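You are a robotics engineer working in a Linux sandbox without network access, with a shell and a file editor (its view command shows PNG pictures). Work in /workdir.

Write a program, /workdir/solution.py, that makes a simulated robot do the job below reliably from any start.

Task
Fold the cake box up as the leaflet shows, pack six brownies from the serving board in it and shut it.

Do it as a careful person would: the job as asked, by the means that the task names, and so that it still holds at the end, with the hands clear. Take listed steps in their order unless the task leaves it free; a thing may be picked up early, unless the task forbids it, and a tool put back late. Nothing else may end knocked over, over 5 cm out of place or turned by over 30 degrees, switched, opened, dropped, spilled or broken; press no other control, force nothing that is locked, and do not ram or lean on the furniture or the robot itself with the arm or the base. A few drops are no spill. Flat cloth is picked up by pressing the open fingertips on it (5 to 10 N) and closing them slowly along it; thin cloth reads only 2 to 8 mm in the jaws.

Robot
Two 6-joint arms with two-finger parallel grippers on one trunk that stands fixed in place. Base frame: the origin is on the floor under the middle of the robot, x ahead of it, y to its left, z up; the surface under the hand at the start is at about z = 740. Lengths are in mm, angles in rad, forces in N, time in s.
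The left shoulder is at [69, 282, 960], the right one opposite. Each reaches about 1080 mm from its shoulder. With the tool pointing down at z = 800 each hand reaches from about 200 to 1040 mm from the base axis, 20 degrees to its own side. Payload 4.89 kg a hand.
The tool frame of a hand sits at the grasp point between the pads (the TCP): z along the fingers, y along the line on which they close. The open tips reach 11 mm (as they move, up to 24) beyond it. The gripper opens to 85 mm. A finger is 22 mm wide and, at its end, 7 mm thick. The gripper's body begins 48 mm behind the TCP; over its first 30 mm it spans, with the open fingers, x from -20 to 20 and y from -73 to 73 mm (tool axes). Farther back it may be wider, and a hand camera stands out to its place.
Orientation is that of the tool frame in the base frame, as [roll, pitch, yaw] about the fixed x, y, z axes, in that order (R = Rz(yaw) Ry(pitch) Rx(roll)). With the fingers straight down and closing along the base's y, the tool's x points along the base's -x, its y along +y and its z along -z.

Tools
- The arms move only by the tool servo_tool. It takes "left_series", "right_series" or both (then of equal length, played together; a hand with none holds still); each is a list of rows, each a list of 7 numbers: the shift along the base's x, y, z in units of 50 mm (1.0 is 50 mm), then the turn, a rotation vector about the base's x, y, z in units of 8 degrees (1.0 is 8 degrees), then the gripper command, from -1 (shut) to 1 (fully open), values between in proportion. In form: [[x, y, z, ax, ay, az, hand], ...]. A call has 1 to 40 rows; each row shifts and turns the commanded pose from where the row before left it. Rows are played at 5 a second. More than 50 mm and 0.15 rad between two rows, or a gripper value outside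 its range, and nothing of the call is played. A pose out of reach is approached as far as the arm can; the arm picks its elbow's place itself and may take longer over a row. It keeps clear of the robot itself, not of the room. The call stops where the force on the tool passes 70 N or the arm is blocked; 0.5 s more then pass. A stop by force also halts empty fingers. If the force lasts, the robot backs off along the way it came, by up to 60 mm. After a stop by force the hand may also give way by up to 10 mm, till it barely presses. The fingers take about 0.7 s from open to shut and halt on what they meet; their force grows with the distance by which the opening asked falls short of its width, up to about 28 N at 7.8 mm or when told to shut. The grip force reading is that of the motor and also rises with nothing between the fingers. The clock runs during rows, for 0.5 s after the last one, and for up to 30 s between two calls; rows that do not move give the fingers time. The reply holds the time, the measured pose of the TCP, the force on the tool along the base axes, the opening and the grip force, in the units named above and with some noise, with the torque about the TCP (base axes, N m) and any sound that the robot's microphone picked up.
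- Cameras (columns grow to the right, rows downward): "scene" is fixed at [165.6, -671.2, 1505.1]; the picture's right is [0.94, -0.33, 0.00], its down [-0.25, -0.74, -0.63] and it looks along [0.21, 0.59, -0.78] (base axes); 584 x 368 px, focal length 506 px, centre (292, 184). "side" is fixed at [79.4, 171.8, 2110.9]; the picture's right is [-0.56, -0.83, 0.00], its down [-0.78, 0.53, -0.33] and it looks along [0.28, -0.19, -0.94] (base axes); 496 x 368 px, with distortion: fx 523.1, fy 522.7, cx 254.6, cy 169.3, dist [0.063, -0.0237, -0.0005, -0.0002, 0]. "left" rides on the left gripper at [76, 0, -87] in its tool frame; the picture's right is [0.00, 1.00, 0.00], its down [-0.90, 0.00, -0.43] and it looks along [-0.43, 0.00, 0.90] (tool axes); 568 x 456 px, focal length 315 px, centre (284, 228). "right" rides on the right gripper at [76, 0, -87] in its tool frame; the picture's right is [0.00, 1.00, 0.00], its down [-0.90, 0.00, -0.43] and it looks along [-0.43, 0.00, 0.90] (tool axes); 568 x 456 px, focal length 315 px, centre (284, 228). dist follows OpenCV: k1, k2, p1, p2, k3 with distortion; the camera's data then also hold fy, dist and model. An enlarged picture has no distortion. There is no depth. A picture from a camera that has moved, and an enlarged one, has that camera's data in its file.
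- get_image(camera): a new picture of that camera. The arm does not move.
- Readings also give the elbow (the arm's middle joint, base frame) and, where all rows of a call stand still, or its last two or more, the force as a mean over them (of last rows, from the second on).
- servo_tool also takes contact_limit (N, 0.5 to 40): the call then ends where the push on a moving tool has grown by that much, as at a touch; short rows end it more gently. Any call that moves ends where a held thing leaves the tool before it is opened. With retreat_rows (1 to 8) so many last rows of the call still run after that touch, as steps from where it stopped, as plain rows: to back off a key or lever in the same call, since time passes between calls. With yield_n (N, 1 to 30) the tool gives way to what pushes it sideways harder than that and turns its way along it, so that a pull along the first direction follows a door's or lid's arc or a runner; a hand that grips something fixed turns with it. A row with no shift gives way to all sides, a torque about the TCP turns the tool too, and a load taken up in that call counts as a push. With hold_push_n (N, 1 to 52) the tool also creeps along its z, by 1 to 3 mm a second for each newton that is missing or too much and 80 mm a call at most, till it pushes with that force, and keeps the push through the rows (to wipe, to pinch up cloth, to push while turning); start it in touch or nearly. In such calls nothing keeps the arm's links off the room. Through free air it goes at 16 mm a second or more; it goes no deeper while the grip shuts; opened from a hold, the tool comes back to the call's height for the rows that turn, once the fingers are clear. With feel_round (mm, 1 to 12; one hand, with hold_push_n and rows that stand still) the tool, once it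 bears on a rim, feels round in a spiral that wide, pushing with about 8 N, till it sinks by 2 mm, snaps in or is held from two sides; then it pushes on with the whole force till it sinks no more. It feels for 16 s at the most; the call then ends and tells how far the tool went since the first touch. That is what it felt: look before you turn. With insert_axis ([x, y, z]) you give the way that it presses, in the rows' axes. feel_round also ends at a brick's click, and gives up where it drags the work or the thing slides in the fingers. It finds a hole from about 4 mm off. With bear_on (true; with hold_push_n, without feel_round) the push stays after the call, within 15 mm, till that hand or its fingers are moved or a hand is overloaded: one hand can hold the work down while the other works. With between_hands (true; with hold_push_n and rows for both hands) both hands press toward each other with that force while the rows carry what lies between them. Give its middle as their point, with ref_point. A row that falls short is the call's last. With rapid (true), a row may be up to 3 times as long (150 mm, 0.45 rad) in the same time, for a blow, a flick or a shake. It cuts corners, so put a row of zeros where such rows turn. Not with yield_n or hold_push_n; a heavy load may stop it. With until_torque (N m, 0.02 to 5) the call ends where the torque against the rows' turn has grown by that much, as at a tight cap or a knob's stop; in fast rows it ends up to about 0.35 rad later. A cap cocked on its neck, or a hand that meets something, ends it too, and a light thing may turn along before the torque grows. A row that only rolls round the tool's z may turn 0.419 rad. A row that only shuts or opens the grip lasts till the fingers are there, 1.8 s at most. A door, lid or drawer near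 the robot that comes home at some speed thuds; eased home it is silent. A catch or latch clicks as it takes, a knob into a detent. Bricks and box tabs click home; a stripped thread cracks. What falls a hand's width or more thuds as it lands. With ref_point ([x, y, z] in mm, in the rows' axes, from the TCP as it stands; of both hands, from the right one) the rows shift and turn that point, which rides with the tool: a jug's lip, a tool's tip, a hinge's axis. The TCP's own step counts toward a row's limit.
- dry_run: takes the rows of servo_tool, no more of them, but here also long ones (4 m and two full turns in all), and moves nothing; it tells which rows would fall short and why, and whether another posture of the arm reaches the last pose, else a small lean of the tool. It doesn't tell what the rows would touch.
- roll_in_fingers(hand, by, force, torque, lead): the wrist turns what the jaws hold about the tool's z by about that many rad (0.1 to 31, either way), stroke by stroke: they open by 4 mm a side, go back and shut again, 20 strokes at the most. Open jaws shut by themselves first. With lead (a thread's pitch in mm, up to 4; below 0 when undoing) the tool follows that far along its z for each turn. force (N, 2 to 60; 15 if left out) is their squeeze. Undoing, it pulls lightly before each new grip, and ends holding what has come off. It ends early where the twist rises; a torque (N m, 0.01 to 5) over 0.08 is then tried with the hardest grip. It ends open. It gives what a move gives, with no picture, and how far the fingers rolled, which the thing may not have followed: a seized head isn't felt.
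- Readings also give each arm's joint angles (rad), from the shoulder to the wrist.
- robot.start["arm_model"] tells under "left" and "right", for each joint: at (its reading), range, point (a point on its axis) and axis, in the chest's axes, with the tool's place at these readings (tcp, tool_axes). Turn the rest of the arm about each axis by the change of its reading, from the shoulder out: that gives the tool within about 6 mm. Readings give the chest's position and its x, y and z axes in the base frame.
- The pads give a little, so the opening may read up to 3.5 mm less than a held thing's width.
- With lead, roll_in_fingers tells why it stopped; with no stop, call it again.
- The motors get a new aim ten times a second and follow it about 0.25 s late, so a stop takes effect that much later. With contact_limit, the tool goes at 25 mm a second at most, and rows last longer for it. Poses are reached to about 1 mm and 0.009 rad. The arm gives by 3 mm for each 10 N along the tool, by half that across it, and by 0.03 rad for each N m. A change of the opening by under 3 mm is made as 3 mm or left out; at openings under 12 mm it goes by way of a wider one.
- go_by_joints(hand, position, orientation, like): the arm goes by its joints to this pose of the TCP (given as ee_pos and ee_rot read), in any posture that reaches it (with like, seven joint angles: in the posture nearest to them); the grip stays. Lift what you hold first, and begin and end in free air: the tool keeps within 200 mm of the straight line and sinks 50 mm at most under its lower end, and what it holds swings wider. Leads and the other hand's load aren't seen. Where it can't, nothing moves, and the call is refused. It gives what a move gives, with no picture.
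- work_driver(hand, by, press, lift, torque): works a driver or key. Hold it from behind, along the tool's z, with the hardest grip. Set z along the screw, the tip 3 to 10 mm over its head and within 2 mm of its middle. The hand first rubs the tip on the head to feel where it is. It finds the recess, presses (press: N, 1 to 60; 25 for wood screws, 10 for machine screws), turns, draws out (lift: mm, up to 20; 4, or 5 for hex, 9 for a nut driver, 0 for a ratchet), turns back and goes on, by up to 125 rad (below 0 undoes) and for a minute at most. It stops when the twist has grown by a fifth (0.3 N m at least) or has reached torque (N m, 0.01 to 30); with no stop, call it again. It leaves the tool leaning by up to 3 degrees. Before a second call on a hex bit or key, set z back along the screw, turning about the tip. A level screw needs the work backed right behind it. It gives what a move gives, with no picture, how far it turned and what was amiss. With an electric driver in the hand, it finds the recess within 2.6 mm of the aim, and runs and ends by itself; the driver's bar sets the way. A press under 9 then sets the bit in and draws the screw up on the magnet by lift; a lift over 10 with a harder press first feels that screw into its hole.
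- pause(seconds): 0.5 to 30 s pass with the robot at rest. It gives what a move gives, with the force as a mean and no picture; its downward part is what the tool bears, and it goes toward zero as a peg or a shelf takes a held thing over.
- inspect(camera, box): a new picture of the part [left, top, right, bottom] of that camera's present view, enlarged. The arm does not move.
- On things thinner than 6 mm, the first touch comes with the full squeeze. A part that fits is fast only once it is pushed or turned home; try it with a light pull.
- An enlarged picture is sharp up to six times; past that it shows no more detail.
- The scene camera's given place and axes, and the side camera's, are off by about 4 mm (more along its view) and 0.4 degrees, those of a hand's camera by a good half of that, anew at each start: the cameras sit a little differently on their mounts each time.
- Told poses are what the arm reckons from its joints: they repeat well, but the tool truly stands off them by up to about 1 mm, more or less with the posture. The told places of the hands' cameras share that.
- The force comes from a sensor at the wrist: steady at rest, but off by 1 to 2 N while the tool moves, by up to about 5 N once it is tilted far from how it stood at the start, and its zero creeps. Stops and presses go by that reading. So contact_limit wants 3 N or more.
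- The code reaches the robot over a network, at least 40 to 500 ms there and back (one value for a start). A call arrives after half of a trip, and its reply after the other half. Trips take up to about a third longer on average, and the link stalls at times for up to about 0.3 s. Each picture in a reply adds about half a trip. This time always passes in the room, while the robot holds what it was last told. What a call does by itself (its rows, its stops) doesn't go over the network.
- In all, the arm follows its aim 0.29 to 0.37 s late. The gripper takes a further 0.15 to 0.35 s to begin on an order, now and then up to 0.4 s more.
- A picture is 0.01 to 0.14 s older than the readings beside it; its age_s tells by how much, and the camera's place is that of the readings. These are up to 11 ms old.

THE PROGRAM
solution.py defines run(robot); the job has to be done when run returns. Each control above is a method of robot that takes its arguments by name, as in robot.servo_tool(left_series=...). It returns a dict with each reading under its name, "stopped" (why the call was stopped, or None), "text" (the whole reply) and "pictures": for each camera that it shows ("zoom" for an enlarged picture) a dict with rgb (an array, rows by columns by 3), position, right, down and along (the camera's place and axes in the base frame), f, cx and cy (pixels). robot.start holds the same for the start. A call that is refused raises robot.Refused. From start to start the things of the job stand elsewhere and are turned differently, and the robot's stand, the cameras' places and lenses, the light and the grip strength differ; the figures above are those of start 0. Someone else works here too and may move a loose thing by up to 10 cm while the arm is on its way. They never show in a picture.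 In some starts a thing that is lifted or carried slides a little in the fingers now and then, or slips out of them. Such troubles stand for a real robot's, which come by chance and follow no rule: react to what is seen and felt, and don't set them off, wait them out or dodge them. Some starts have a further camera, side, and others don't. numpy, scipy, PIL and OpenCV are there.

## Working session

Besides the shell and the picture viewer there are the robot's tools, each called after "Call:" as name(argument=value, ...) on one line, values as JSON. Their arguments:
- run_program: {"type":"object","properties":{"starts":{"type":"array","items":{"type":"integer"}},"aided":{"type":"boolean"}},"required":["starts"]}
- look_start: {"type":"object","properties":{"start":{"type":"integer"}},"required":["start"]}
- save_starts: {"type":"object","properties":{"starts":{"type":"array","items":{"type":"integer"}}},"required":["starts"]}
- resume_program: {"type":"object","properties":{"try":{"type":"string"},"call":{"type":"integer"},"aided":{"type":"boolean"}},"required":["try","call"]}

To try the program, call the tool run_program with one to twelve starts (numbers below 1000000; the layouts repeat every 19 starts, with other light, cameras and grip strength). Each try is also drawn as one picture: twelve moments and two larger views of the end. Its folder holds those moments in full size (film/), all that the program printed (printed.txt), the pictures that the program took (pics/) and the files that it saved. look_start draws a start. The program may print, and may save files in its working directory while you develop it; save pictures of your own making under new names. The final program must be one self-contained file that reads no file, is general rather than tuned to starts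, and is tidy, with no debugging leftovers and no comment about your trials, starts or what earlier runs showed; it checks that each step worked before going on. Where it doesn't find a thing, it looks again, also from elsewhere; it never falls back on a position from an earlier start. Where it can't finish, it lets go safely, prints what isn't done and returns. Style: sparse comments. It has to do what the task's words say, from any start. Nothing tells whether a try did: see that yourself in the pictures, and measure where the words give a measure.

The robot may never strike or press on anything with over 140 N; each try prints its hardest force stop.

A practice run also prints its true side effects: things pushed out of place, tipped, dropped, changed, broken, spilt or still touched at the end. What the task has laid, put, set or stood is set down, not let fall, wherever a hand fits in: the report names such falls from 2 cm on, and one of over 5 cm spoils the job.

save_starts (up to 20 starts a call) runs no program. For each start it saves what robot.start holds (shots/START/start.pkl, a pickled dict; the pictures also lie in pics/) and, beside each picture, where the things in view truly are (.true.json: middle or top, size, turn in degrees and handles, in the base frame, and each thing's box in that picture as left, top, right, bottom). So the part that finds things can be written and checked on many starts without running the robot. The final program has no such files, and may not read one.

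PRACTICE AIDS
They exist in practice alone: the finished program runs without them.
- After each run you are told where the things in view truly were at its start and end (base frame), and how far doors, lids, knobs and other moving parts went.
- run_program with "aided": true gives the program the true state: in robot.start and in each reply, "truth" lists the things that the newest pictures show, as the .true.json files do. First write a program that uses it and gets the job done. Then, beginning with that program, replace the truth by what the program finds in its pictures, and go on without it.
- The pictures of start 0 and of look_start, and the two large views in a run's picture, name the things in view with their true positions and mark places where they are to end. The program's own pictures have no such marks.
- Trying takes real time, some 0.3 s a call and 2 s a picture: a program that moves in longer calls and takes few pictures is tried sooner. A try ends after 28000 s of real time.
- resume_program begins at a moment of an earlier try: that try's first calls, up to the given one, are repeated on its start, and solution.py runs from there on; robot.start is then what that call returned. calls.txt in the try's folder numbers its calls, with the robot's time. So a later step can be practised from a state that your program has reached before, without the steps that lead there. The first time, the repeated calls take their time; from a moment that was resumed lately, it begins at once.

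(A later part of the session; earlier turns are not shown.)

```bash
cd /workdir/dev; ls; wc -l p1.py p2.py; cat p1.py
```

```text
cols.py
dbg.py
e1.py
e10.py
e11.py
e12.py
e13.py
e14.py
e15.py
e16.py
e17.py
e18.py
e19.py
e2.py
e3.py
e4.py
e5.py
e6.py
e7.py
e8.py
e9.py
kin.py
km.py
km2.py
ld.py
lib0.py
lib1.py
lib2.py
m3.py
m4.py
mk.py
mk.sh
mock.py
mock2.py
mont.py
p1.py
p2.py
p2_old.py
rect.py
smoke.py
t1.py
t2.py
t3.py
tb.py
tb2.py
top.py
tv.py
x_creep.py
x_exp.py
x_pk.py
x_roll.py
x_shut.py
x_tr.py
x_v.py
  469 p1.py
  550 p2.py
 1019 total
"""Fold the cake box as its leaflet shows, pack six brownies in it and shut it.

One hand holds the card down while the other folds. Card springs back, so each crease is
bent well past the angle at which it is to rest. Lengths are in mm, angles in degrees.
"""
import re

import cv2
import numpy as np
from scipy.optimize import least_squares
from scipy.spatial.transform import Rotation

TABLE = 740.0
NEAR, BACK, UP = np.eye(3)

# The blank in its own frame: x across, y toward the lid, z up from the table.
CARD = 3.0
SIDE_HINGE, SIDE_WIDTH = 81.3, 39.7
EAR_HINGE = 83.0
FRONT_HINGE, BACK_HINGE, WALL = -86.5, 86.6, 39.0
WING_HINGE, WING_WIDTH = 77.0, 31.5
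LID_LENGTH, FLAP_WIDTH = 163.2, 30.2
FLAP_HINGE = BACK_HINGE + WALL + LID_LENGTH

BROWNIE, BROWNIE_HEIGHT = 38.0, 22.0
BOARD_LENGTH, BOARD_WIDTH, BOARD_HEIGHT = 440.0, 75.0, 8.0

# Half the breadth of a fingertip, measured across the line on which the fingers close.
FINGER = 11.0


class Stuck(Exception):
    """A step did not work out."""


def sin(angle):
    return np.sin(np.radians(angle))


def cos(angle):
    return np.cos(np.radians(angle))


def polar(radius, angle):
    return radius * np.array([cos(angle), sin(angle)])


def bearing(vector):
    return np.degrees(np.arctan2(vector[1], vector[0]))


def wrap(angle, period=360):
    return (angle + period / 2) % period - period / 2


def unit(vector):
    return np.asarray(vector, float) / np.linalg.norm(vector)


def rotation(vector):
    return Rotation.from_rotvec(vector).as_matrix()


def tip_reach(opening):
    return np.interp(opening, [0, 20, 45, 65, 85], [23.7, 23.5, 21.5, 17.5, 11.0])


def tip_of(pose):
    return pose[0] + pose[1][:, 2] * tip_reach(pose[2])


def raised(pose, height):
    return pose[0] + UP * height, *pose[1:]


class Frame:
    """A frame on the table whose y points along `heading`; `side` = -1 mirrors its x."""

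    def __init__(self, x, y, heading, side=1):
        self.origin, self.heading, self.side = np.array([x, y, TABLE]), heading, side
        self.axes = np.array([[side * sin(heading), cos(heading), 0],
                              [-side * cos(heading), sin(heading), 0], [0, 0, 1]])

    def shifted(self, dx, dy, turn=0):
        return Frame(*self.to_base([dx, dy, 0])[:2], self.heading + turn, self.side)

    def to_base(self, points):
        return np.asarray(points, float) @ self.axes.T + self.origin

    def from_base(self, points):
        return (np.asarray(points, float) - self.origin) @ self.axes

    def pose(self, at, opening=0, lean=0, toward=BACK, camera=NEAR):
        """The hand with the middle of its fingertips at `at`, leaning to the side `toward`."""
        z = self.axes @ (-unit(toward) * sin(lean) - UP * cos(lean))
        y = unit(np.cross(z, self.axes @ camera))
        return self.to_base(at) - z * tip_reach(opening), np.c_[np.cross(y, z), y, z], opening

    def jaws(self, one, other):
        """The hand with the inner corners of its fingertips at two points (y, z)."""
        front, back = sorted((np.array(one, float), np.array(other, float)), key=lambda p: p[0])
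        return self.pose([0, *(front + back) / 2], np.linalg.norm(back - front), -bearing(back - front))


# ---------------------------------------------------------------- arms


class Arm:
    """Kinematics and rough shape of one arm."""

    JOINTS = [0, 1, 3, 4, 5, 6]

    def __init__(self, model, chest):
        self.zero, self.limits, self.points, self.axes = (
            np.array(model[key], float)[self.JOINTS] for key in ("at", "range", "point", "axis"))
        self.points += chest
        self.limits[2, 0] += 0.25  # short of a straight elbow
        self.axes /= np.linalg.norm(self.axes, axis=1, keepdims=True)
        self.tcp = np.add(model["tcp"], chest)
        self.tool = Rotation.from_matrix(np.transpose(model["tool_axes"])).as_matrix()

    def forward(self, joints):
        turned, shift, points, axes = np.eye(3), np.zeros(3), [], []
        for point, axis, turn in zip(self.points, self.axes,
                                     rotation(self.axes * (joints - self.zero)[:, None])):
            points.append(turned @ point + shift)
            axes.append(turned @ axis)
            shift, turned = shift + turned @ (point - turn @ point), turned @ turn
        return turned @ self.tcp + shift, turned @ self.tool, np.array(points), np.array(axes)

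    def inverse(self, joints, pose):
        """Joints for the pose, near the given ones, and their margin (rad; below 0: no reach)."""
        for _ in range(30):
            tcp, tool, points, axes = self.forward(joints)
            error = np.r_[pose[0] - tcp, 300 * Rotation.from_matrix(pose[1] @ tool.T).as_rotvec()]
            if np.linalg.norm(error) < 0.5:
                break
            jacobian = np.r_[np.cross(axes, tcp - points).T, 300 * axes.T]
            step = jacobian.T @ np.linalg.solve(jacobian @ jacobian.T + 25 * np.eye(6), error)
            joints = joints + step * min(1, 0.3 / np.abs(step).max())
        else:
            return joints, -1.0
        wrist_radius = np.linalg.norm((points[4] - points[0])[:2])
        return joints, min(*(joints - self.limits[:, 0]), *(self.limits[:, 1] - joints),
                           abs(np.sin(joints[4])), (wrist_radius - 160) / 150)

    def capsules(self, joints, opening):
        tcp, tool, points, axes = self.forward(joints)
        tip, y, spread = tip_reach(opening), opening / 2, opening / 85
        hand = [((0, 0, -80), (0, 0, -270), 42), ((40, 0, -120), (80, 0, -100), 25),
                ((-43, 0, -92), (-43, 0, -110), 22)]
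        for s in (-1, 1):
            hand += [((0, s * (y + 3), tip - 8), (0, s * (y + 5), tip - 42), 12),
                     ((0, s * (y + 5), tip - 45), (0, s * 20, -70), 19),
                     ((0, s * (y + 18), tip - 52), (0, s * (53 + 12 * spread), -62 - 22 * spread), 17)]
        out = axes[1] * np.sign(axes[1] @ (points[1] - points[0]))
        elbow = points[2] + out * ((points[1] - points[2]) @ out)
        down = axes[4] * np.sign(axes[4] @ (tcp - points[4]))
        links = [(points[4] - 15 * down, points[4] + 100 * down), (points[4], points[3] - 15 * out),
                 (points[3], points[2]), (points[2], elbow + 15 * out), (elbow, points[1])]
        return (np.r_[np.array([part[:2] for part in hand]) @ tool.T + tcp, links],
                np.r_[[part[2] for part in hand], 45, 45, 45, 62, 60])


def clearance(one, other):
    """The smallest gap between two sets of capsules."""
    u, v = np.diff(one[0], axis=1), np.diff(other[0], axis=1).transpose(1, 0, 2)
    w = one[0][:, None, 0] - other[0][None, :, 0]
    uu, vv, uv, uw, vw = ((a * b).sum(-1) for a, b in ((u, u), (v, v), (u, v), (u, w), (v, w)))
    s = np.clip((uv * vw - uw * vv) / np.maximum(uu * vv - uv * uv, 1e-6), 0, 1)
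    t = np.clip((uv * s + vw) / vv, 0, 1)
    s = np.clip((uv * t - uw) / uu, 0, 1)
    gap = np.linalg.norm(w + u * s[..., None] - v * t[..., None], axis=-1)
    return (gap - one[1][:, None] - other[1]).min()


class Hand:
    """One hand, moved through poses (TCP, tool axes, opening)."""

    def __init__(self, robot, name, readings):
        self.robot, self.name, self.readings = robot, name, readings
        self.arm = Arm(readings["arm_model"][name], readings["chest position"])
        self.aim = (*self.measured(), self.read("gripper_width").clip(0, 85))
        self.other, self.clicks, self.camera_error = None, 0, np.zeros(6)

    def read(self, key):
        return np.array(self.readings[f"{self.name}_{key}"], float)

    def measured(self):
        return self.read("ee_pos"), Rotation.from_euler("xyz", self.read("ee_rot")).as_matrix()

    def joints(self):
        return self.read("joint angles")[Arm.JOINTS]

    def tip(self):
        return tip_of((*self.measured(), self.aim[2]))

    def force(self):
        self.readings.update(self.robot.pause(seconds=0.6))
        return self.read("mean force")

    def view(self):
        picture = self.robot.get_image(camera=self.name)["pictures"][self.name]
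        return View(picture, self.camera_error)

    def offset(self, shift, opening=None):
        return self.aim[0] + shift, self.aim[1], self.aim[2] if opening is None else opening

    def path(self, poses, step):
        path = [self.aim]
        for tcp, tool, opening in poses:
            tcp0, tool0, opening0 = path[-1]
            turn = Rotation.from_matrix(tool @ tool0.T).as_rotvec()
            count = int(np.ceil(max(np.linalg.norm(tcp - tcp0) / step, np.linalg.norm(turn) / 0.13, 0.5)))
            path += [(tcp0 + k * (tcp - tcp0), rotation(k * turn) @ tool0, opening0 + k * (opening - opening0))
                     for k in np.arange(1, count + 1) / count]
        return path[1:]

    def postures(self, path):
        joints = self.joints()
        for pose in path:
            joints, margin = self.arm.inverse(joints, pose)
            yield margin, self.arm.capsules(joints, pose[2])

    def ease(self, poses, other=None):
        """How well the arm goes through the poses, with the other hand where it is or at `other`.

        Below 0 it meets a joint's limit or the other arm; at 1 it has room to spare.
        """
        *_, (limit, obstacle) = self.other.postures(self.other.path([other or self.other.aim], 60))
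        postures = list(self.postures(self.path(poses, 40)))
        if other:
            postures = postures[len(self.path(poses[:1], 40)) - 1:]
        return min(1, limit / 0.4 if other else 1,
                   *(min(margin / 0.4, clearance(shape, obstacle) / 20) for margin, shape in postures))

    def move(self, *poses, step=40, rest=0, **options):
        """Go through the poses, `step` mm a row. Tells whether a touch ended the move."""
        if self.ease(poses) < 0:
            raise Stuck(f"the {self.name} arm has no room for a move")
        path = self.path(poses, step)
        path += path[-1:] * rest
        while path:
            rows = [[*(b[0] - a[0]) / 50, *Rotation.from_matrix(b[1] @ a[1].T).as_rotvec(degrees=True) / 8,
                     np.clip(b[2] / 42.5 - 1, -1, 1)] for a, b in zip([self.aim] + path, path[:40])]
            reply = self.robot.servo_tool(**{self.name + "_series": np.array(rows).tolist()}, **options)
            self.readings.update(reply)
            self.clicks += "".join(re.findall(r"heard:.*", reply["text"])).count("click")
            if not reply["stopped"]:
                self.aim, path = path[len(rows) - 1], path[len(rows):]
                continue
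            row = re.search(r"row (\d+)", reply["stopped"])
            done = min(int(row[1]), len(rows)) if row else len(rows)
            self.aim = (*self.measured(), path[done - 1][2])
            if "left the tool" in reply["stopped"]:
                path = self.path(path[done:], max(step, 5))
            elif "contact_limit" in options:
                return True
            else:
                raise Stuck(f"the {self.name} hand was stopped: {reply['stopped']}")
        return False

    def touch(self, pose):
        return self.move(pose, step=1.5, contact_limit=3)

    def press(self, force):
        self.move(self.aim, rest=5, hold_push_n=force, bear_on=True, insert_axis=[0, 0, -1])
        self.aim = (*self.measured(), self.aim[2])

    def let_go(self, shift=(0, 0, 0), step=8):
        """End a press. Its aim lay deeper than the hand, so the aim is taken anew in free air."""
        self.move(self.offset(UP * 30), self.offset(UP * 36 + shift), step=step, rest=3)
        self.aim = (*self.measured(), self.aim[2])

    def travel(self, pose, height=70):
        """Go to a pose with the fingertips at least `height` above the table on the way."""
        self.move(*(raised(end, max(0, TABLE + height - tip_of(end)[2])) for end in (self.aim, pose)), pose, rest=1)


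# ---------------------------------------------------------------- vision


class View:
    """A picture and its camera; `error` shifts and turns the camera in its own axes."""

    def __init__(self, picture, error=np.zeros(6)):
        self.picture = picture
        self.place(error)
        self.rgb = np.asarray(picture["rgb"], np.float32) + 2
        smooth = np.log(cv2.GaussianBlur(self.rgb, (0, 0), 1.0))
        self.hue, self.light = smooth[..., 2] - smooth[..., 0], smooth[..., 1]
        self.green = self.light - (smooth[..., 0] + smooth[..., 2]) / 2
        lit = self.light > np.percentile(self.light, 80) - 0.6
        self.wood_hue = np.percentile(self.hue[lit], 15) + 0.02
        wood = lit & (self.hue < self.wood_hue + 0.08)
        self.wood_light, self.wood_green = np.median(self.light[wood]), np.median(self.green[wood])

    def place(self, error):
        told = np.transpose([self.picture[key] for key in ("right", "down", "along")])
        self.origin = self.picture["position"] + told @ error[:3]
        self.axes = told @ rotation(error[3:])

    def pixels(self, points):
        local = (points - self.origin) @ self.axes
        return (self.picture["f"] * local[..., :2] / np.maximum(local[..., 2:], 1)
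                + [self.picture["cx"] - 0.5, self.picture["cy"] - 0.5])

    def points(self, pixels, z):
        """Where the pixels' rays meet the level z."""
        flat = (pixels - np.array([self.picture["cx"] - 0.5, self.picture["cy"] - 0.5])) / self.picture["f"]
        rays = flat @ self.axes[:, :2].T + self.axes[:, 2]
        return self.origin + rays * ((z - self.origin[2]) / rays[..., 2])[..., None]

    def sample(self, image, points):
        pixels = self.pixels(points).astype(np.float32)
        return cv2.remap(image, pixels[..., 0], pixels[..., 1], cv2.INTER_LINEAR, borderValue=[np.nan] * 4)

    def card_map(self):
        """1 on card, which is paler in hue than the wood, 0 on wood, NaN where it is dark."""
        card = np.clip((self.hue - self.wood_hue) / 0.26, 0, 1)
        return np.where(self.light > self.wood_light - 0.7, card, np.nan).astype(np.float32)

    def brownie_map(self):
        """Where the picture is reddish brown, like a brownie's top."""
        return ((self.light < self.wood_light - 0.15) & (self.hue < self.wood_hue + 0.33)
                & (self.green < self.wood_green - 0.065))


def outline(*corners, z=CARD, sides=(1, -1)):
    """Points and outward normals along a line that has the card on its left, and its mirror image."""
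    rows = []
    for a, b in zip(np.array(corners, float), np.array(corners[1:], float)):
        along, length = unit(b - a), np.linalg.norm(b - a)
        for t in np.arange(2 + (length - 4) % 4 / 2, length - 1.9, 4):
            x, y = a + along * t
            rows += [(s * x, y, z, s * along[1], -along[0], 0) for s in sides]
    return np.array(rows)


def side_outline(s):
    return outline((84.7, -133.5), (109, -133.5), (119.5, -113.5), (119.5, -83), (121, -83), (121, 83),
                   (119.5, 83), (119.5, 108), (109, 128), (84.7, 128), sides=[s])


def wing_outline(s):
    return outline((85, 133.1), (93, 139.6), (101, 149.6), (108.5, 163.6), (108.5, 270), (77, 282), sides=[s])


FRONT = outline((0, -169.5), (28, -169.5), (31, -172.5), (59, -172.5), (62, -169.5), (76.5, -169.5),
                (79.5, -132.3))
FRONT_WALL = outline((83.5, -125.5), (83.5, -96))
SLOTS = np.r_[outline((27, -77.3), (63.5, -77.3)), outline((63.5, -81.7), (27, -81.7))]
BACK_WALL = outline((83, 96), (83, 125.6))
FLAP = outline((72, 288.8), (61, 319), (0, 319))
LID = np.r_[wing_outline(1), wing_outline(-1), FLAP]
BLANK = np.r_[FRONT, side_outline(1), side_outline(-1), LID]
RIM = outline((0, -88), (80.9, -88), (80.9, 80), z=41.5)


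def search(views, edges, frame, radius, turns):
    """The frame, within `radius` of the given one, in which level edges match the pictures best."""
    cell, middle = 4.0, edges[:, :3].mean(0)
    arm = int(np.linalg.norm(edges[:, :3] - middle, axis=1).max() / cell) + 5
    half = int(radius / cell) + arm
    centre = frame.to_base(middle)
    grid = centre + cell * np.dstack([*np.mgrid[-half:half + 1, -half:half + 1], np.zeros((2 * half + 1,) * 2)])
    maps = np.array([view.sample(view.card_map(), grid) for view in views]) - 0.5
    card = (np.nansum(maps, 0) / np.maximum(np.isfinite(maps).sum(0), 1)).astype(np.float32)
    best = (-1, frame)
    for turn in turns:
        axes = frame.shifted(0, 0, turn).axes
        kernel = np.zeros((2 * arm + 1,) * 2, np.float32)
        for out in (-11, -5, 5, 11):
            cells = np.rint((edges[:, :3] + out * edges[:, 3:] - middle) @ axes.T / cell).astype(int) + arm
            np.add.at(kernel, (cells[:, 0], cells[:, 1]), -np.sign(out) / (2 * len(edges)))
        score = cv2.filter2D(card, -1, kernel)[arm:-arm, arm:-arm]
        if score.max() > best[0]:
            found = grid[arm:-arm, arm:-arm][np.unravel_index(score.argmax(), score.shape)] - axes @ middle
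            best = (score.max(), Frame(*found[:2], frame.heading + turn, frame.side))
    return best


def find_edges(view, frame, edges, reach):
    """Which edge points show a step from card to wood within `reach`, and at which pixels."""
    offsets = np.arange(-reach - 2, reach + 2.1, 0.5)
    points, normals = frame.to_base(edges[:, :3]), edges[:, 3:] @ frame.axes.T
    lines = points[:, None] + normals[:, None] * offsets[:, None]
    rgb = np.mean([view.sample(view.rgb, lines + t * np.cross(UP, normals)[:, None])
                   for t in (-1.5, -0.5, 0.5, 1.5)], 0)
    red = rgb[..., 0]
    pale = (rgb[..., 2] * np.exp(-view.wood_hue) - red) / 0.33
    inside = sum(pale[:, k:k - 8] for k in range(4)) / 4
    outside = sum(pale[:, k + 5:pale.shape[1] + k - 3] for k in range(4)) / 4
    level = red[:, 1:-7]
    plausible = ((inside > 0.55 * level) & (inside < 1.6 * level) & (outside < 0.5 * level)
                 & (red[:, 7:-1] > 0.25 * level) & (level > 0.55 * np.exp(view.wood_light)))
    step = np.nan_to_num(inside - outside)
    peak = np.where(plausible, step, 0).argmax(1).clip(1, step.shape[1] - 2)
    rows = np.arange(len(edges))
    before, top, after = (step[rows, peak + k] for k in (-1, 0, 1))
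    found = plausible[rows, peak] & (top > 0.45 * level[rows, peak]) & (top >= np.maximum(before, after))
    at = offsets[peak + 4] + 0.25 * (after - before) / np.maximum(2 * top - before - after, 1e-3)
    return found, view.pixels(points + normals * at[:, None])[found]


def fit(views, frame, edges, calibrate=False):
    """Refine a frame on the edges in the views of one camera, with that camera's error if asked.

    Returns the frame, the error and which edge points were seen in their place.
    """
    error = np.zeros(6 if calibrate else 0)
    spread = np.array([100, 100, 100, 3, 3, 8, 0.005, 0.005, 0.005])[:3 + len(error)]

    def misfit(values, matches, slack):
        moved, gaps = frame.shifted(*values[:3]), []
        for view, (found, pixels) in zip(views, matches):
            if calibrate:
                view.place(values[3:])
            seen = moved.from_base(view.points(pixels, TABLE + edges[found, 2]))
            gaps.extend(((seen - edges[found, :3]) * edges[found, 3:]).sum(1))
        return np.r_[slack * np.arctan(np.divide(gaps, slack)), 2 * values / spread]

    for reach in (14, 10, 6, 3):
        matches = [find_edges(view, frame, edges, reach) for view in views]
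        values = least_squares(misfit, np.r_[0, 0, 0, error], args=(matches, reach / 2), x_scale="jac").x
        misfit(values, matches, 1)
        frame, error = frame.shifted(*values[:3]), values[3:]
    return frame, error, np.any([find_edges(view, frame, edges, 2)[0] for view in views], 0)


def firmness(edges, seen):
    """How many of the seen edge points' worth fix a frame in its worst direction."""
    points, normals = edges[seen, :3] - edges[:, :3].mean(0), edges[seen, 3:]
    rows = np.c_[normals[:, :2], np.cross(points, normals)[:, 2] / 60]
    return np.linalg.eigvalsh(rows.T @ rows)[0]


def brownie_corners(x, y, z, heading):
    """The centres of a brownie's rounded corners."""
    half = BROWNIE / 2 - 3
    return Frame(x, y, heading).to_base([(a, b, z + c) for a in (-half, half) for b in (-half, half)
                                         for c in (3, BROWNIE_HEIGHT - 3)])


def find_brownies(view, floor):
    """Frames of the brownies in a view, fitted to their outlines; `floor` gives the level under a point."""
    tops = view.brownie_map()
    mask = (tops | (view.light < view.wood_light - 1.45)).astype(np.uint8)
    for operation in (cv2.MORPH_CLOSE, cv2.MORPH_OPEN):
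        mask = cv2.morphologyEx(mask, operation, np.ones((3, 3)))
    count, labels = cv2.connectedComponents(mask)
    directions, found = polar(1, np.arange(0, 360, 10)), []
    for label in np.flatnonzero(np.bincount(labels[tops], minlength=count)[1:] > 30) + 1:
        pixels = np.argwhere(labels == label)[:, ::-1].astype(float)
        middle = view.points(pixels.mean(0), TABLE + 15)
        scale = (middle - view.origin) @ view.axes[:, 2] / view.picture["f"]
        if not (scale > 0 and 0.5 < len(pixels) * (scale / BROWNIE) ** 2 < 3):
            continue
        z, extent = floor(middle), (pixels @ directions).max(0)

        def misfit(values):
            corners = view.pixels(brownie_corners(*values[:2], z, values[2]))
            return (extent - (corners @ directions).max(0)) * scale - values[3]

        best = min((least_squares(misfit, [*middle[:2], turn, 0], loss="soft_l1") for turn in (0, 30, 60)),
                   key=lambda result: result.cost)
        if best.fun.std() < 0.8 + scale / 2 and abs(best.x[3] - 2) < 1.5 + scale:
            found.append(Frame(*best.x[:3]))
    return found
```

```bash
cd /workdir/dev; cat p2.py
```

```text
# ---------------------------------------------------------------- the job


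class Job:
    """`front` is the hand at the box's front end, `rear` the one at its lid."""

    SPOTS = [(x, y) for y in (-29, 31) for x in (45, 0, -45)]

    def __init__(self, robot):
        self.robot, readings = robot, dict(robot.start)
        self.hands = [Hand(robot, name, readings) for name in ("left", "right")]
        self.hands[0].other, self.hands[1].other = self.hands[::-1]
        self.front = self.rear = self.box = self.board = None
        self.headroom = 70

    # Looking

    def scene(self):
        return View(self.robot.get_image(camera="scene")["pictures"]["scene"])

    def rest_pose(self, hand):
        """High up and near the hand's shoulder, swung out from the box."""
        shoulder = hand.arm.points[0]
        heading = bearing(self.box.origin - shoulder) + 35 * np.sign(shoulder[1])
        return self.box.pose([*self.box.from_base(shoulder + [*polar(400, heading), 0])[:2], 300])

    def step_aside(self, hand):
        hand.travel(self.rest_pose(hand), self.headroom)

    def look(self, hand, y, x=-5, height=210, turn=0):
        """A view of a place from above, or aslant where the arm is too short for that."""
        toward = unit([*self.box.from_base(hand.arm.points[0])[:2] - (x, y), 0])
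        poses = [self.box.pose([x, y, height] + toward * height * sin(lean), 0, lean, toward, [*polar(1, turn), 0])
                 for lean in (0, 8, 16, 24, 32)]
        hand.travel(max(poses, key=lambda pose: hand.ease([pose])), self.headroom)
        return hand.view()

    def locate(self, hand, edges, y):
        """Find the box anew by some of its edges. Returns the view in which it was found."""
        for x, height in ((-5, 210), (-45, 280), (35, 280)):
            view = self.look(hand, y, x, height)
            frame, _, seen = fit([view], self.box, edges)
            if firmness(edges, seen) < 8:
                frame = search([view, self.scene()], edges, self.box, 130, range(-45, 46, 3))[1]
                frame, _, seen = fit([view], frame, edges)
            if firmness(edges, seen) >= 8:
                self.box = frame
                return view
        raise Stuck("the box is not to be seen")

    def lies_flat(self, view, edges):
        return find_edges(view, self.box, edges, 2)[0].mean() > 0.4

    def survey(self):
        views = [View(self.robot.start["pictures"][camera]) for camera in ("scene", "left", "right")]
        for turn in (0, 40, -40):
            if turn:
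                for hand in self.hands:
                    hand.move((hand.aim[0] + UP * 50, rotation(UP * np.radians(turn)) @ hand.aim[1], 0))
                views = [self.scene()] + [hand.view() for hand in self.hands]
            score, blank = search(views, BLANK, Frame(600, 0, 0), 420, range(0, 360, 3))
            brownies = [found.origin for view in views for found in find_brownies(view, lambda _: BOARD_HEIGHT)]
            if score > 0.3 and brownies:
                break
        else:
            raise Stuck("the blank and the brownies are not to be seen")
        side = -np.sign(blank.from_base(np.median(brownies, 0))[0])
        self.box = Frame(*blank.origin[:2], blank.heading, side)
        self.front, self.rear = self.hands if side > 0 else self.hands[::-1]

        views = []
        for hand in self.hands:
            hand.travel(self.rest_pose(hand), 300)
        for hand, y in ((self.rear, 110), (self.front, 30)):
            self.step_aside(hand.other)
            views += self.calibrate(hand, y)
        self.find_board(views)

    def calibrate(self, hand, y):
        """Find how the hand's camera really sits, from views of the blank with the wrist turned."""
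        for _ in range(3):
            views = [self.locate(hand, BLANK, y)]
            views += [self.look(hand, y, turn=turn) for turn in (45, -45)]
            frame, error, _ = fit(views, self.box, BLANK, calibrate=True)
            if all(firmness(BLANK, find_edges(view, frame, BLANK, 2)[0]) >= 8 for view in views):
                self.box, hand.camera_error = frame, error
                return views
        raise Stuck("the views of the blank do not agree")

    def find_board(self, views):
        """The frame of the row of brownies."""
        places = []
        for extra in (None, (-90, -60), (-90, 80), (-20, 0)):
            if extra:
                views = [self.look(self.front, extra[1], extra[0], 280)]
            for view in views:
                for found in find_brownies(view, lambda _: BOARD_HEIGHT):
                    if all(np.linalg.norm(found.origin - place) > 30 for place in places):
                        places.append(found.origin)
            lines = [Frame(*a[:2], bearing(b - a)) for a in places for b in places if a is not b]
            row = max(([p for p in places if abs(line.from_base(p)[0]) < 15] for line in lines), key=len, default=[])
            if len(row) >= 6:
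                break
        if len(row) < 4:
            raise Stuck("the serving board is not to be seen")
        middle = np.mean(row, 0)
        heading = bearing(np.linalg.svd(row - middle)[2][0])
        self.board = Frame(*middle[:2], self.box.heading + wrap(heading - self.box.heading, 180), self.box.side)

    # Holding and bending

    def holding(self, x, y, toward, lean=33, level=CARD):
        """The closed fingers on the card, leaning out of the other hand's way."""
        return self.box.pose([x, y, level], 0, lean, toward, np.cross(toward, UP) * np.sign(toward[1]))

    def hold(self, hand, pose, force):
        hand.travel(raised(pose, 55))
        if hand.move(raised(pose, 9), step=5, contact_limit=5) or not hand.touch(raised(pose, -6)):
            hand.let_go()
            return False
        hand.press(force)
        return True

    def hold_and_locate(self, hand, edges, x, y, toward, force):
        """Pin the box down, then have the other hand see where it lies."""
        for _ in range(3):
            self.step_aside(hand.other)
            before, held = self.box, self.hold(hand, self.holding(x, y, toward), force)
            self.locate(hand.other, edges, -70 if hand is self.rear else 130)
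            if held and np.linalg.norm(self.box.to_base([x, y, 0]) - before.to_base([x, y, 0])) < 12:
                return
            hand.let_go()
        raise Stuck("the box could not be held down")

    def beside(self, hinge, out, camera=NEAR, level=0):
        """Poses by (r, z) that put the narrow side of the closed fingers at r out from a hinge."""
        return lambda r, z: self.box.pose(hinge + out * (r + FINGER) + UP * (z + level), camera=camera)

    def camera_side(self, hand, *places):
        """The side, front or back, on which the camera suits the arm better when the hand is turned across."""
        return max((BACK, -BACK), key=lambda camera: hand.ease([self.box.pose(p, camera=camera) for p in places]))

    def fold_panel(self, hand, hinge, out, width, tail, times=1, camera=NEAR):
        """Raise a flat panel by friction on its edge, then bend it on through the points of `tail`."""
        at = self.beside(hinge, out, camera)
        hand.travel(at(width + 6, 5))
        idle = hand.force()
        on_table = hand.touch(at(width + 6, -5))
        if on_table:
            at = self.beside(hinge, out, camera, hand.tip()[2] - TABLE)
        low = 0.3 if on_table else -5
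        # The first stroke slips off, but leaves the edge high enough for the second.
        hand.move(at(width + 6, low), at(width, low), at(width - 10, low - 0.3),
                  *(at(width * cos(a) - 11, width * sin(a)) for a in (6, 12, 18, 24)),
                  at(width + 6, 0.45 * width), at(width + 6, 0.6), step=3.5)
        hand.move(at(width + 1, 0.5), at(width - 7, 0), *self.arc(at, width, range(12, 61, 6)),
                  at(0, 0.68 * width), step=3)
        risen = (hand.force() - idle) @ self.box.axes @ out > 2
        for _ in range(times if risen else 0):
            hand.move(*(at(*point) for point in tail), step=4, rest=2)
            hand.move(*(at(*point) for point in tail[::-1]), at(14, 0.7 * width), step=8)
        hand.move(at(25, 0.75 * width), at(25, 70), step=10)
        return risen

    @staticmethod
    def arc(at, width, angles):
        return [at(width * cos(a) - 7 * min(1, (90 - a) / 50), width * (sin(a) - 0.1) - 1.5) for a in angles]

    # The steps

    def fold_side(self, s):
        edges = np.r_[FRONT, SLOTS, LID, BACK_WALL, side_outline(-1)]

        def roles(end):
            """The working hand, the middle of the hinge for it, and the place and lean of the other hand."""
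            return (self.rear if end > 0 else self.front, NEAR * SIDE_HINGE * s + BACK * 15 * end,
                    (-42 * s, -30 * end, -BACK * 0.9 * end - NEAR * 0.3 * s))

        def ease(hand, hinge, hold):
            at = self.beside(hinge, NEAR * s)
            return hand.ease([at(SIDE_WIDTH + 6, 70), at(SIDE_WIDTH + 6, 0), at(-28, 10)], self.holding(*hold))

        hand, hinge, hold = max(map(roles, (-1, 1)), key=lambda plan: ease(*plan))
        self.hold_and_locate(hand.other, edges, *hold, 50)
        for _ in range(3):
            risen = self.fold_panel(hand, hinge, NEAR * s, SIDE_WIDTH,
                                    [(-10, 27), (-21, 26), (-27, 19), (-28, 10)], 4)
            view = self.locate(hand, edges, -70 if hand is self.front else 130)
            if risen and not self.lies_flat(view, side_outline(s)):
                hand.other.let_go()
                return
        raise Stuck("a side did not come up")

    def work_place(self):
        """A place beside the board, with room for a finger between, where both arms work at ease."""
        front, rear = self.front, self.rear

        def ease(box):
            corners = [box.pose([x, -105, z]) for x, z in ((135, 70), (135, 10), (-135, 10))]
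            return min(0.55, front.ease([*corners, box.pose([0, -105, 48], 84, -50)], self.rest_pose(rear)),
                       rear.ease([box.pose([-135, 105, 70]), box.pose([0, 335, 0]),
                                  *(box.pose([0, 312, z], 0, 35) for z in (40, 150))], self.rest_pose(front)))

        reach = (-10, -190) if self.box.side > 0 else (0, -50)
        return max((self.board.shifted(BOARD_WIDTH / 2 + 36 + SIDE_HINGE + SIDE_WIDTH, y)
                    for y in np.linspace(*reach, 10)), key=ease)

    def slide_blank(self):
        """Take the blank by its raised side and draw it to the work place."""
        goal, grip = self.work_place(), [SIDE_HINGE, 0, 16]
        edges = np.r_[FRONT, SLOTS, LID, side_outline(-1)]
        hand, camera = max(((hand, camera) for hand in self.hands for camera in (-BACK, BACK)), key=lambda plan: plan[0].ease(
            [frame.pose(grip, camera=plan[1]) for frame in (self.box, goal)], self.rest_pose(plan[0].other)))
        self.step_aside(hand.other)
        for _ in range(4):
            self.locate(hand, edges, 30)
            turn, shift = wrap(goal.heading - self.box.heading), goal.origin - self.box.origin
            if abs(turn) < 2 and np.linalg.norm(shift) < 6:
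                return
            frames = [self.box]
            for k in np.linspace(0, 1, 9):
                frame = Frame(*(self.box.origin + k * shift)[:2], self.box.heading + k * turn, goal.side)
                gap = self.board.from_base(frame.to_base(BLANK[:, :3]))[:, 0].min() - BOARD_WIDTH / 2
                origin = frame.origin + self.board.axes[:, 0] * max(0, 15 - gap)
                frames.append(Frame(*origin[:2], frame.heading, goal.side))
            hand.travel(self.box.pose([SIDE_HINGE + 3, 0, 60], 40, camera=camera))
            if not hand.move(self.box.pose(np.add(grip, NEAR * 3), 40, camera=camera), step=5, contact_limit=5):
                hand.move(self.box.pose(grip, camera=camera), step=1, rest=4)
                hand.move(*(frame.pose(grip, camera=camera) for frame in frames), step=8, rest=2)
                hand.move(hand.offset(0, 24), rest=3)
                self.box = goal
            hand.move(hand.offset(UP * 50), step=15)
        raise Stuck("the blank could not be drawn clear of the board")

    def fold_sides(self):
        self.fold_side(1)
        self.slide_blank()
        self.fold_side(-1)

    def fold_ear(self, hand, s, end):
        """Sweep a finger round the ear's hinge, from outside the wall to well inside it."""
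        way = [(135, 92), (125, 104)]
        for a in (*range(-10, 160, 20), 160):
            along, across = np.array([-sin(a), cos(a)]), np.array([cos(a), sin(a)])
            way.append(EAR_HINGE + 28 * along + (1.5 + np.abs(across) @ [FINGER, 8]) * across)
        back = [point for point in way[::-1] if point[1] < EAR_HINGE + 16][:5]

        def at(point, z=12):
            return self.box.pose([s * point[0], end * point[1], z])

        hand.travel(at(way[0]))
        hand.move(*map(at, way), step=6)
        hand.move(*map(at, back), at(back[-1], 70), step=10)
        if end < 0:
            # The ear has drawn its side outward; the side has to stand upright for the front wall.
            at = self.beside(NEAR * SIDE_HINGE * s - BACK * 50, NEAR * s)
            hand.travel(at(24, 27))
            hand.move(at(-2, 27), at(15, 27), at(15, 70), step=6)

    def ear_is_out(self, view, s, end):
        """Whether card shows in the corner over which the unfolded ear stands."""
        corner = np.dstack([*np.mgrid[90:105:2, 102:121:2], np.zeros((8, 10))]) * (s, end, 1)
        return (view.sample(view.card_map(), self.box.to_base(corner)) > 0.6).mean() > 0.3

    def fold_ears(self):
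        for hand, end, edges, wall, y, force in ((self.rear, 1, LID, BACK_WALL, -45, 25),
                                                 (self.front, -1, np.r_[FRONT, SLOTS], FRONT_WALL, 50, 40)):
            self.hold_and_locate(hand.other, edges, 0, y, -BACK * end, force)
            out = (-end, end)
            for _ in range(3):
                for s in out:
                    self.fold_ear(hand, s, end)
                view = self.locate(hand, np.r_[edges, wall], 130 if end > 0 else -70)
                out = [s for s in out if self.ear_is_out(view, s, end)]
                if not out:
                    break
            else:
                raise Stuck("an ear did not turn in")
            if hand is self.rear:
                self.front.let_go()

    def at_front(self, u, z, lean=0, opening=0):
        """The fingertips at u out from the front wall's hinge."""
        return self.box.pose([0, FRONT_HINGE - u, z], opening, lean)

    def crease_front(self):
        """Bend the crease at the wall's top far over, then lift the front wall by the inner wall."""
        hand, pinch = self.front, self.at_front
        camera = self.camera_side(hand, [0, -190, 0], [0, -110, 20])
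        for _ in range(3):
            at = self.beside(BACK * FRONT_HINGE, -BACK, camera)
            hand.travel(at(90, 5))
            if hand.touch(at(90, -5)):
                at = self.beside(BACK * FRONT_HINGE, -BACK, camera, hand.tip()[2] - TABLE)
            hand.move(at(90, 0.3), at(76, 0), *(at(*polar(76 - 0.15 * a, a)) for a in range(5, 41, 5)),
                      at(92, 48), at(90, 1), step=4)
            # The finger rises briskly, so that it is not the inner wall's own crease that gives.
            hand.move(at(83, 1), at(80, 4), at(76, 14), at(70, 24), at(63, 31), at(47, 37), at(32, 34),
                      at(20, 27), at(14, 22), step=4, rest=1)
            hand.move(at(32, 32), at(80, 28), at(90, 70), step=8)
            hand.move(pinch(46, 70, 0, 64), pinch(46, 13, 0, 64), rest=2)
            hand.move(pinch(40, 13), step=1.5, rest=4)
            if hand.read("gripper_width") > 1.5:
                break
            hand.move(pinch(40, 70))
        else:
            raise Stuck("the front wall did not come up")
        hand.move(*(pinch(*polar(WALL, a) + (0, 1.5) + polar(12, 90 + a / 2), a / 2) for a in range(10, 61, 10)),
                  step=4, rest=2)
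        hand.move(pinch(29, 40, 15), step=4)
        hand.move(pinch(29, 40, 15, 50), rest=3)
        hand.move(pinch(25, 100, 0, 64), step=15)

    def roll_front(self):
        """One finger raises the front wall, the other rolls the inner wall over the ears till its tabs click in."""
        hand = self.front

        def jaws(inner, outer):
            return self.box.jaws(*((FRONT_HINGE - u, z) for u, z in (inner, outer)))

        def from_outside(outer, opening=84, slant=130):
            return jaws(outer + polar(opening, slant), outer)

        def from_inside(lean, opening):
            outer = (0, 41) + polar(26, lean - 90)
            return jaws(outer - polar(opening, lean), outer)

        self.crease_front()
        hand.clicks = 0
        for attempt in range(3):
            hand.move(from_outside((85, 60), 84, 145), rest=3)
            hand.move(*map(from_outside, ((48, 9), (30, 11), (18, 19), (-2, 27))), step=5)
            if attempt:
                hand.move(from_outside((-2, 34), 16), step=3, rest=2)
                hand.move(from_outside((-2, 10), 16), step=1, contact_limit=22)
                hand.move(from_outside((-2, 27), 40), step=3, rest=2)
            for inner, outer in (((-32, 47), 24), ((-31, 37), 21), ((-28, 27), 19)):
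                hand.move(jaws(inner, (-1.5, outer)), step=3, rest=3)
            # Closing aslant lifts the tabs over the floor; they spring into their slots as the jaws open.
            lean = 19 + 3 * attempt
            hand.move(from_inside(8, 31), step=1, rest=3)
            for opening in (30, 25, 20, 15, 10):
                hand.move(from_inside(lean, opening), step=1, rest=3)
            hand.move(from_inside(lean, 24), self.at_front(-3.5, 19, 0, 30), step=1, rest=3)
            hand.move(self.at_front(-3.5, 70, 0, 30), step=15)
            hand.move(self.at_front(-5, 70), rest=4)
            hand.move(self.at_front(-5, 30), step=3, contact_limit=20)
            hand.move(self.at_front(-5, 90), step=15)
            if hand.clicks >= 2:
                self.rear.let_go()
                return
        raise Stuck("the tabs did not click into their slots")

    def fold_back_wall(self):
        """Hold the back wall down and tip the tray up against it."""
        hand = self.front
        self.hold_and_locate(self.rear, RIM, 0, 110, BACK, 30)

        def place(angle, gap=-4):
            y, z = (BACK_HINGE, 1.5) + polar(174.6 + gap, 180 - angle) + polar(24, 90 - angle)
            return [0, y - FINGER, z]

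        camera = self.camera_side(hand, *map(place, (0, 45, 90)))

        def at(*where):
            return self.box.pose(place(*where), camera=camera)

        hand.travel(at(0, 12))
        idle = hand.force()
        hand.move(*map(at, range(0, 91, 5)), step=8)
        bent = np.linalg.norm(hand.force() - idle) > 2
        hand.move(*map(at, range(80, 39, -10)), at(40, 25), step=8)
        hand.move(self.box.pose([0, -60, 220], camera=camera))
        self.rear.let_go(step=2)
        self.rear.move(self.rear.offset(UP * 10), step=2)
        self.rear.move(self.rear.offset(self.box.axes @ [0, 60, 120]), step=15)
        self.headroom = 170
        if not bent:
            raise Stuck("the back wall was not folded")

    def fold_lid(self):
        """Press the lid back on the table, which tips the tray up, and fold its wings and flap."""
        front, rear = self.front, self.rear

        def on_lid(angle):
            return self.box.pose([0, *(BACK_HINGE, 7) + polar(78, angle)], 0, 33, -BACK)

        self.step_aside(rear)
        front.move(self.box.pose([0, 100, 160], 0, 33, -BACK), on_lid(50))
        front.move(*map(on_lid, (35, 25, 15, 5)), step=5)
        if not front.touch(front.offset(UP * -17)):
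            raise Stuck("the lid could not be held down")
        front.press(50)
        wing = [(-8, 21), (-17, 20), (-23, 15), (-26, 9), (-28, -1)]
        panels = [(wing_outline(s), NEAR * WING_HINGE * s + BACK * 220, NEAR * s, WING_WIDTH, wing) for s in (-1, 1)]
        panels.append((FLAP, BACK * FLAP_HINGE, BACK, FLAP_WIDTH, [(-1, 20)]))
        self.locate(rear, LID, 290)
        for edges, hinge, out, width, tail in panels:
            camera = self.camera_side(rear, hinge + out * 50, hinge) if edges is FLAP else NEAR
            if not any(self.fold_panel(rear, hinge, out, width, tail, 1, camera) for _ in range(3)):
                raise Stuck("a wing or the flap did not come up")
        self.step_aside(rear)
        front.let_go(step=4)
        front.move(*map(on_lid, (25, 35, 45)), self.box.pose([0, 60, 160], 0, 33, -BACK), step=6)

    def floor(self, point):
        """The level of what lies under a point."""
        if (np.abs(self.box.from_base(point)[:2]) < SIDE_HINGE).all():
            return CARD
        on_board = (np.abs(self.board.from_base(point)[:2]) < (BOARD_WIDTH / 2, BOARD_LENGTH / 2)).all()
        return BOARD_HEIGHT if on_board else 0

    def pack_one(self, brownie, spot):
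        def at(place, z, opening, lean):
            """The hand square to a brownie's place, with the fingers closing about along the box."""
            heading = self.box.heading + wrap(place.heading - self.box.heading, 90)
            return Frame(*place.origin[:2], heading, self.box.side).pose(
                [-5 * sin(lean), 0, z + FINGER * sin(lean)], opening, lean, NEAR)

        def ease(hand, lean):
            poses = [at(brownie, 90, 52, lean), at(brownie, 10, 52, lean), at(goal, 70, 46, lean)]
            return hand.ease(poses, self.rest_pose(hand.other)) - lean / 100

        goal = self.box.shifted(*spot)
        hand, lean = max(((hand, lean) for hand in (self.front, self.rear) for lean in (0, 16)), key=lambda plan: ease(*plan))
        self.step_aside(hand.other)
        over = at(brownie, 90, 52, lean)
        inward = unit((hand.arm.points[0] - over[0]) * (1, 1, 0))
        hand.travel((over[0] + inward * 80 + UP * 80, *over[1:]), self.headroom)
        hand.move(over, rest=2)
        seen = [b for b in find_brownies(hand.view(), self.floor) if np.linalg.norm(b.origin - brownie.origin) < 30]
        if not seen:
            return hand
        brownie, level = seen[0], self.floor(seen[0].origin)
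        hand.move(at(brownie, level + 35, 52, lean))
        if hand.move(at(brownie, level + 5, 52, lean), step=5, contact_limit=4):
            hand.move(hand.offset(UP * 40))
            return hand
        hand.move(at(brownie, level + 5, 34.5, lean), rest=5)
        x, y, _ = self.box.from_base(brownie.origin)
        way = [brownie] + ([self.box.shifted(np.sign(x) * 140, spot[1])] if y > 60 else []) + [goal]
        hand.move(*(at(place, 53, 34.5, lean) for place in way), step=20)
        hand.move(at(goal, CARD + 5.3, 34.5, lean), step=5, rest=2)
        hand.move(hand.offset(0, 46), rest=3)
        hand.move(hand.offset(UP * 60), step=20)
        return hand

    def loose_brownies(self, view):
        """The brownies in a view that are neither on a spot in the box nor among other people's things."""
        def loose(place):
            x, y, _ = self.board.from_base(place)
            gaps = np.linalg.norm(self.box.from_base(place)[:2] - np.array(self.SPOTS), axis=1)
            return abs(y) < BOARD_LENGTH / 2 + 110 and x > -130 and gaps.min() > 9

        return [brownie for brownie in find_brownies(view, self.floor) if loose(brownie.origin)]

    def seek_brownies(self):
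        middle = self.box.from_base(self.board.origin)[1]
        for x, y in ((-135, middle), (-135, middle - 150), (-135, middle + 150), (30, -150), (130, 50), (30, 200)):
            hand = max((self.front, self.rear),
                       key=lambda hand: hand.ease([self.box.pose([x, y, 170])], self.rest_pose(hand.other)))
            self.step_aside(hand.other)
            found = self.loose_brownies(self.look(hand, y, x))
            if found:
                return found
        raise Stuck("no more brownies are to be seen")

    def pack(self):
        hand, waiting = self.front, []
        for _ in range(14):
            view = self.locate(hand, RIM, 0)
            free = [spot for spot in self.SPOTS if not self.filled(view, spot)]
            if not free:
                return
            strays = [brownie for brownie in self.loose_brownies(view) if self.floor(brownie.origin) == CARD]
            waiting = waiting or strays or self.seek_brownies()
            waiting.sort(key=lambda brownie: self.box.from_base(brownie.origin)[1])
            hand = self.pack_one(strays[0] if strays else waiting.pop(0), free[0])
        raise Stuck("not all brownies could be packed")

    def filled(self, view, spot):
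        top = np.dstack([*np.mgrid[-12:13:3, -12:13:3], np.full((9, 9), CARD + BROWNIE_HEIGHT)]) + [*spot, 0]
        return view.sample(view.brownie_map().astype(np.float32), self.box.to_base(top)).mean() > 0.5

    def tuck_in(self):
        """The rear hand swings the lid over and backs the box up; the front hand steers the flap in."""
        front, rear = self.front, self.rear
        back_hinge, lid_hinge = np.array([BACK_HINGE, 1.5]), np.array([BACK_HINGE, 1.5 + WALL])

        def on_lid(angle, along, off):
            return lid_hinge + polar(along, angle) + polar(off, angle - 90)

        def finger(tip, opening=0, lean=35):
            """One fingertip's inner corner at `tip`, the other on the side to which the hand leans."""
            return self.box.pose([0, *tip + np.sign(lean) * polar(opening / 2, -lean)], opening, lean)

        def on_corner(gap, flap, squeeze=0, off=0):
            """One finger on the lid, which stands `gap` open, the other on the flap, bent by `flap`."""
            hinge = on_lid(180 - gap, LID_LENGTH, off)
            return self.box.jaws(on_lid(180 - gap, LID_LENGTH - 30, off + 1.5),
                                 hinge + polar(18, 180 - gap + flap) + polar(1.5 - squeeze, 90 - gap + flap))

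        self.step_aside(rear)
        if not self.hold(front, self.holding(0, -77, -BACK, 42, 46), 25):
            raise Stuck("the box could not be held by its front wall")
        rear.move(finger((312, 150)), finger((312, 40)))
        rear.move(*(finger(back_hinge + polar(185, a) + (8 * a / 90, 0)) for a in range(10, 91, 4)), step=12)
        rear.move(*(finger(on_lid(a, 190 - a / 2, 8)) for a in range(94, 123, 4)), step=8)
        rear.move(*(finger(on_lid(a, along, off), opening) for a, along, off, opening in (
            (128, 120, 7, 20), (134, 105, 6, 45), (140, 88, 4, 70), (146, 72, 3, 82), (149, 60, 2, 82))), step=5)
        front.move(*(front.offset(self.box.axes @ shift) for shift in ((0, 0, 30), (0, -30, 38), (0, -60, 86))), step=8)
        front.move(front.aim, rest=2)
        front.aim = (*front.measured(), 0)
        # The rear hand's second finger now stands behind the back wall and keeps the box in place.
        rear.move(self.box.jaws(on_lid(156, 60, 1.5), (95, 25)), self.box.jaws(on_lid(158, 60, 1.5), (87, 25)), step=3)
        front.move(on_corner(22, 35, 0, 50), on_corner(22, 35, 0, 10), rest=2)
        front.move(on_corner(21, 35), on_corner(20, 50), step=3)
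        for pose in ((19, 75, 2), (18, 103, 5), (13, 103, 5), (9, 103, 5)):
            front.move(on_corner(*pose), step=2, rest=2)
        front.move(finger(on_lid(171, 133, 1.5), 60, -5), step=3, rest=2)
        front.move(finger(on_lid(180, 133, -0.5), 60, -5), step=2, rest=2)
        front.move(front.offset(UP * 42), step=4)
        rear.move(self.box.jaws(on_lid(158, 60, 1.5), (100, 25)), step=6)
        rear.move(rear.offset(UP * 80), step=6)
        self.step_aside(rear)

    def is_shut(self):
        """No brownie shows from above, and from behind the lid does not stand up over the front wall."""
        view = self.locate(self.front, RIM, 0)
        if any(self.filled(view, spot) for spot in self.SPOTS):
            return False
        self.step_aside(self.front)
        self.rear.travel(self.box.pose([-40, 150, 110], 0, 35), self.headroom)
        view = self.rear.view()
        self.step_aside(self.rear)
        return self.lies_flat(view, RIM[RIM[:, 4] < -0.5])

    def shut(self):
        for _ in range(3):
            self.tuck_in()
            if self.is_shut():
                return
        raise Stuck("the lid did not stay shut")

    def steps(self):
        return [("finding the things", self.survey), ("the sides", self.fold_sides), ("the ears", self.fold_ears),
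                ("the front wall", self.roll_front), ("the back wall", self.fold_back_wall),
                ("the lid's wings and flap", self.fold_lid), ("packing", self.pack), ("shutting", self.shut)]
```

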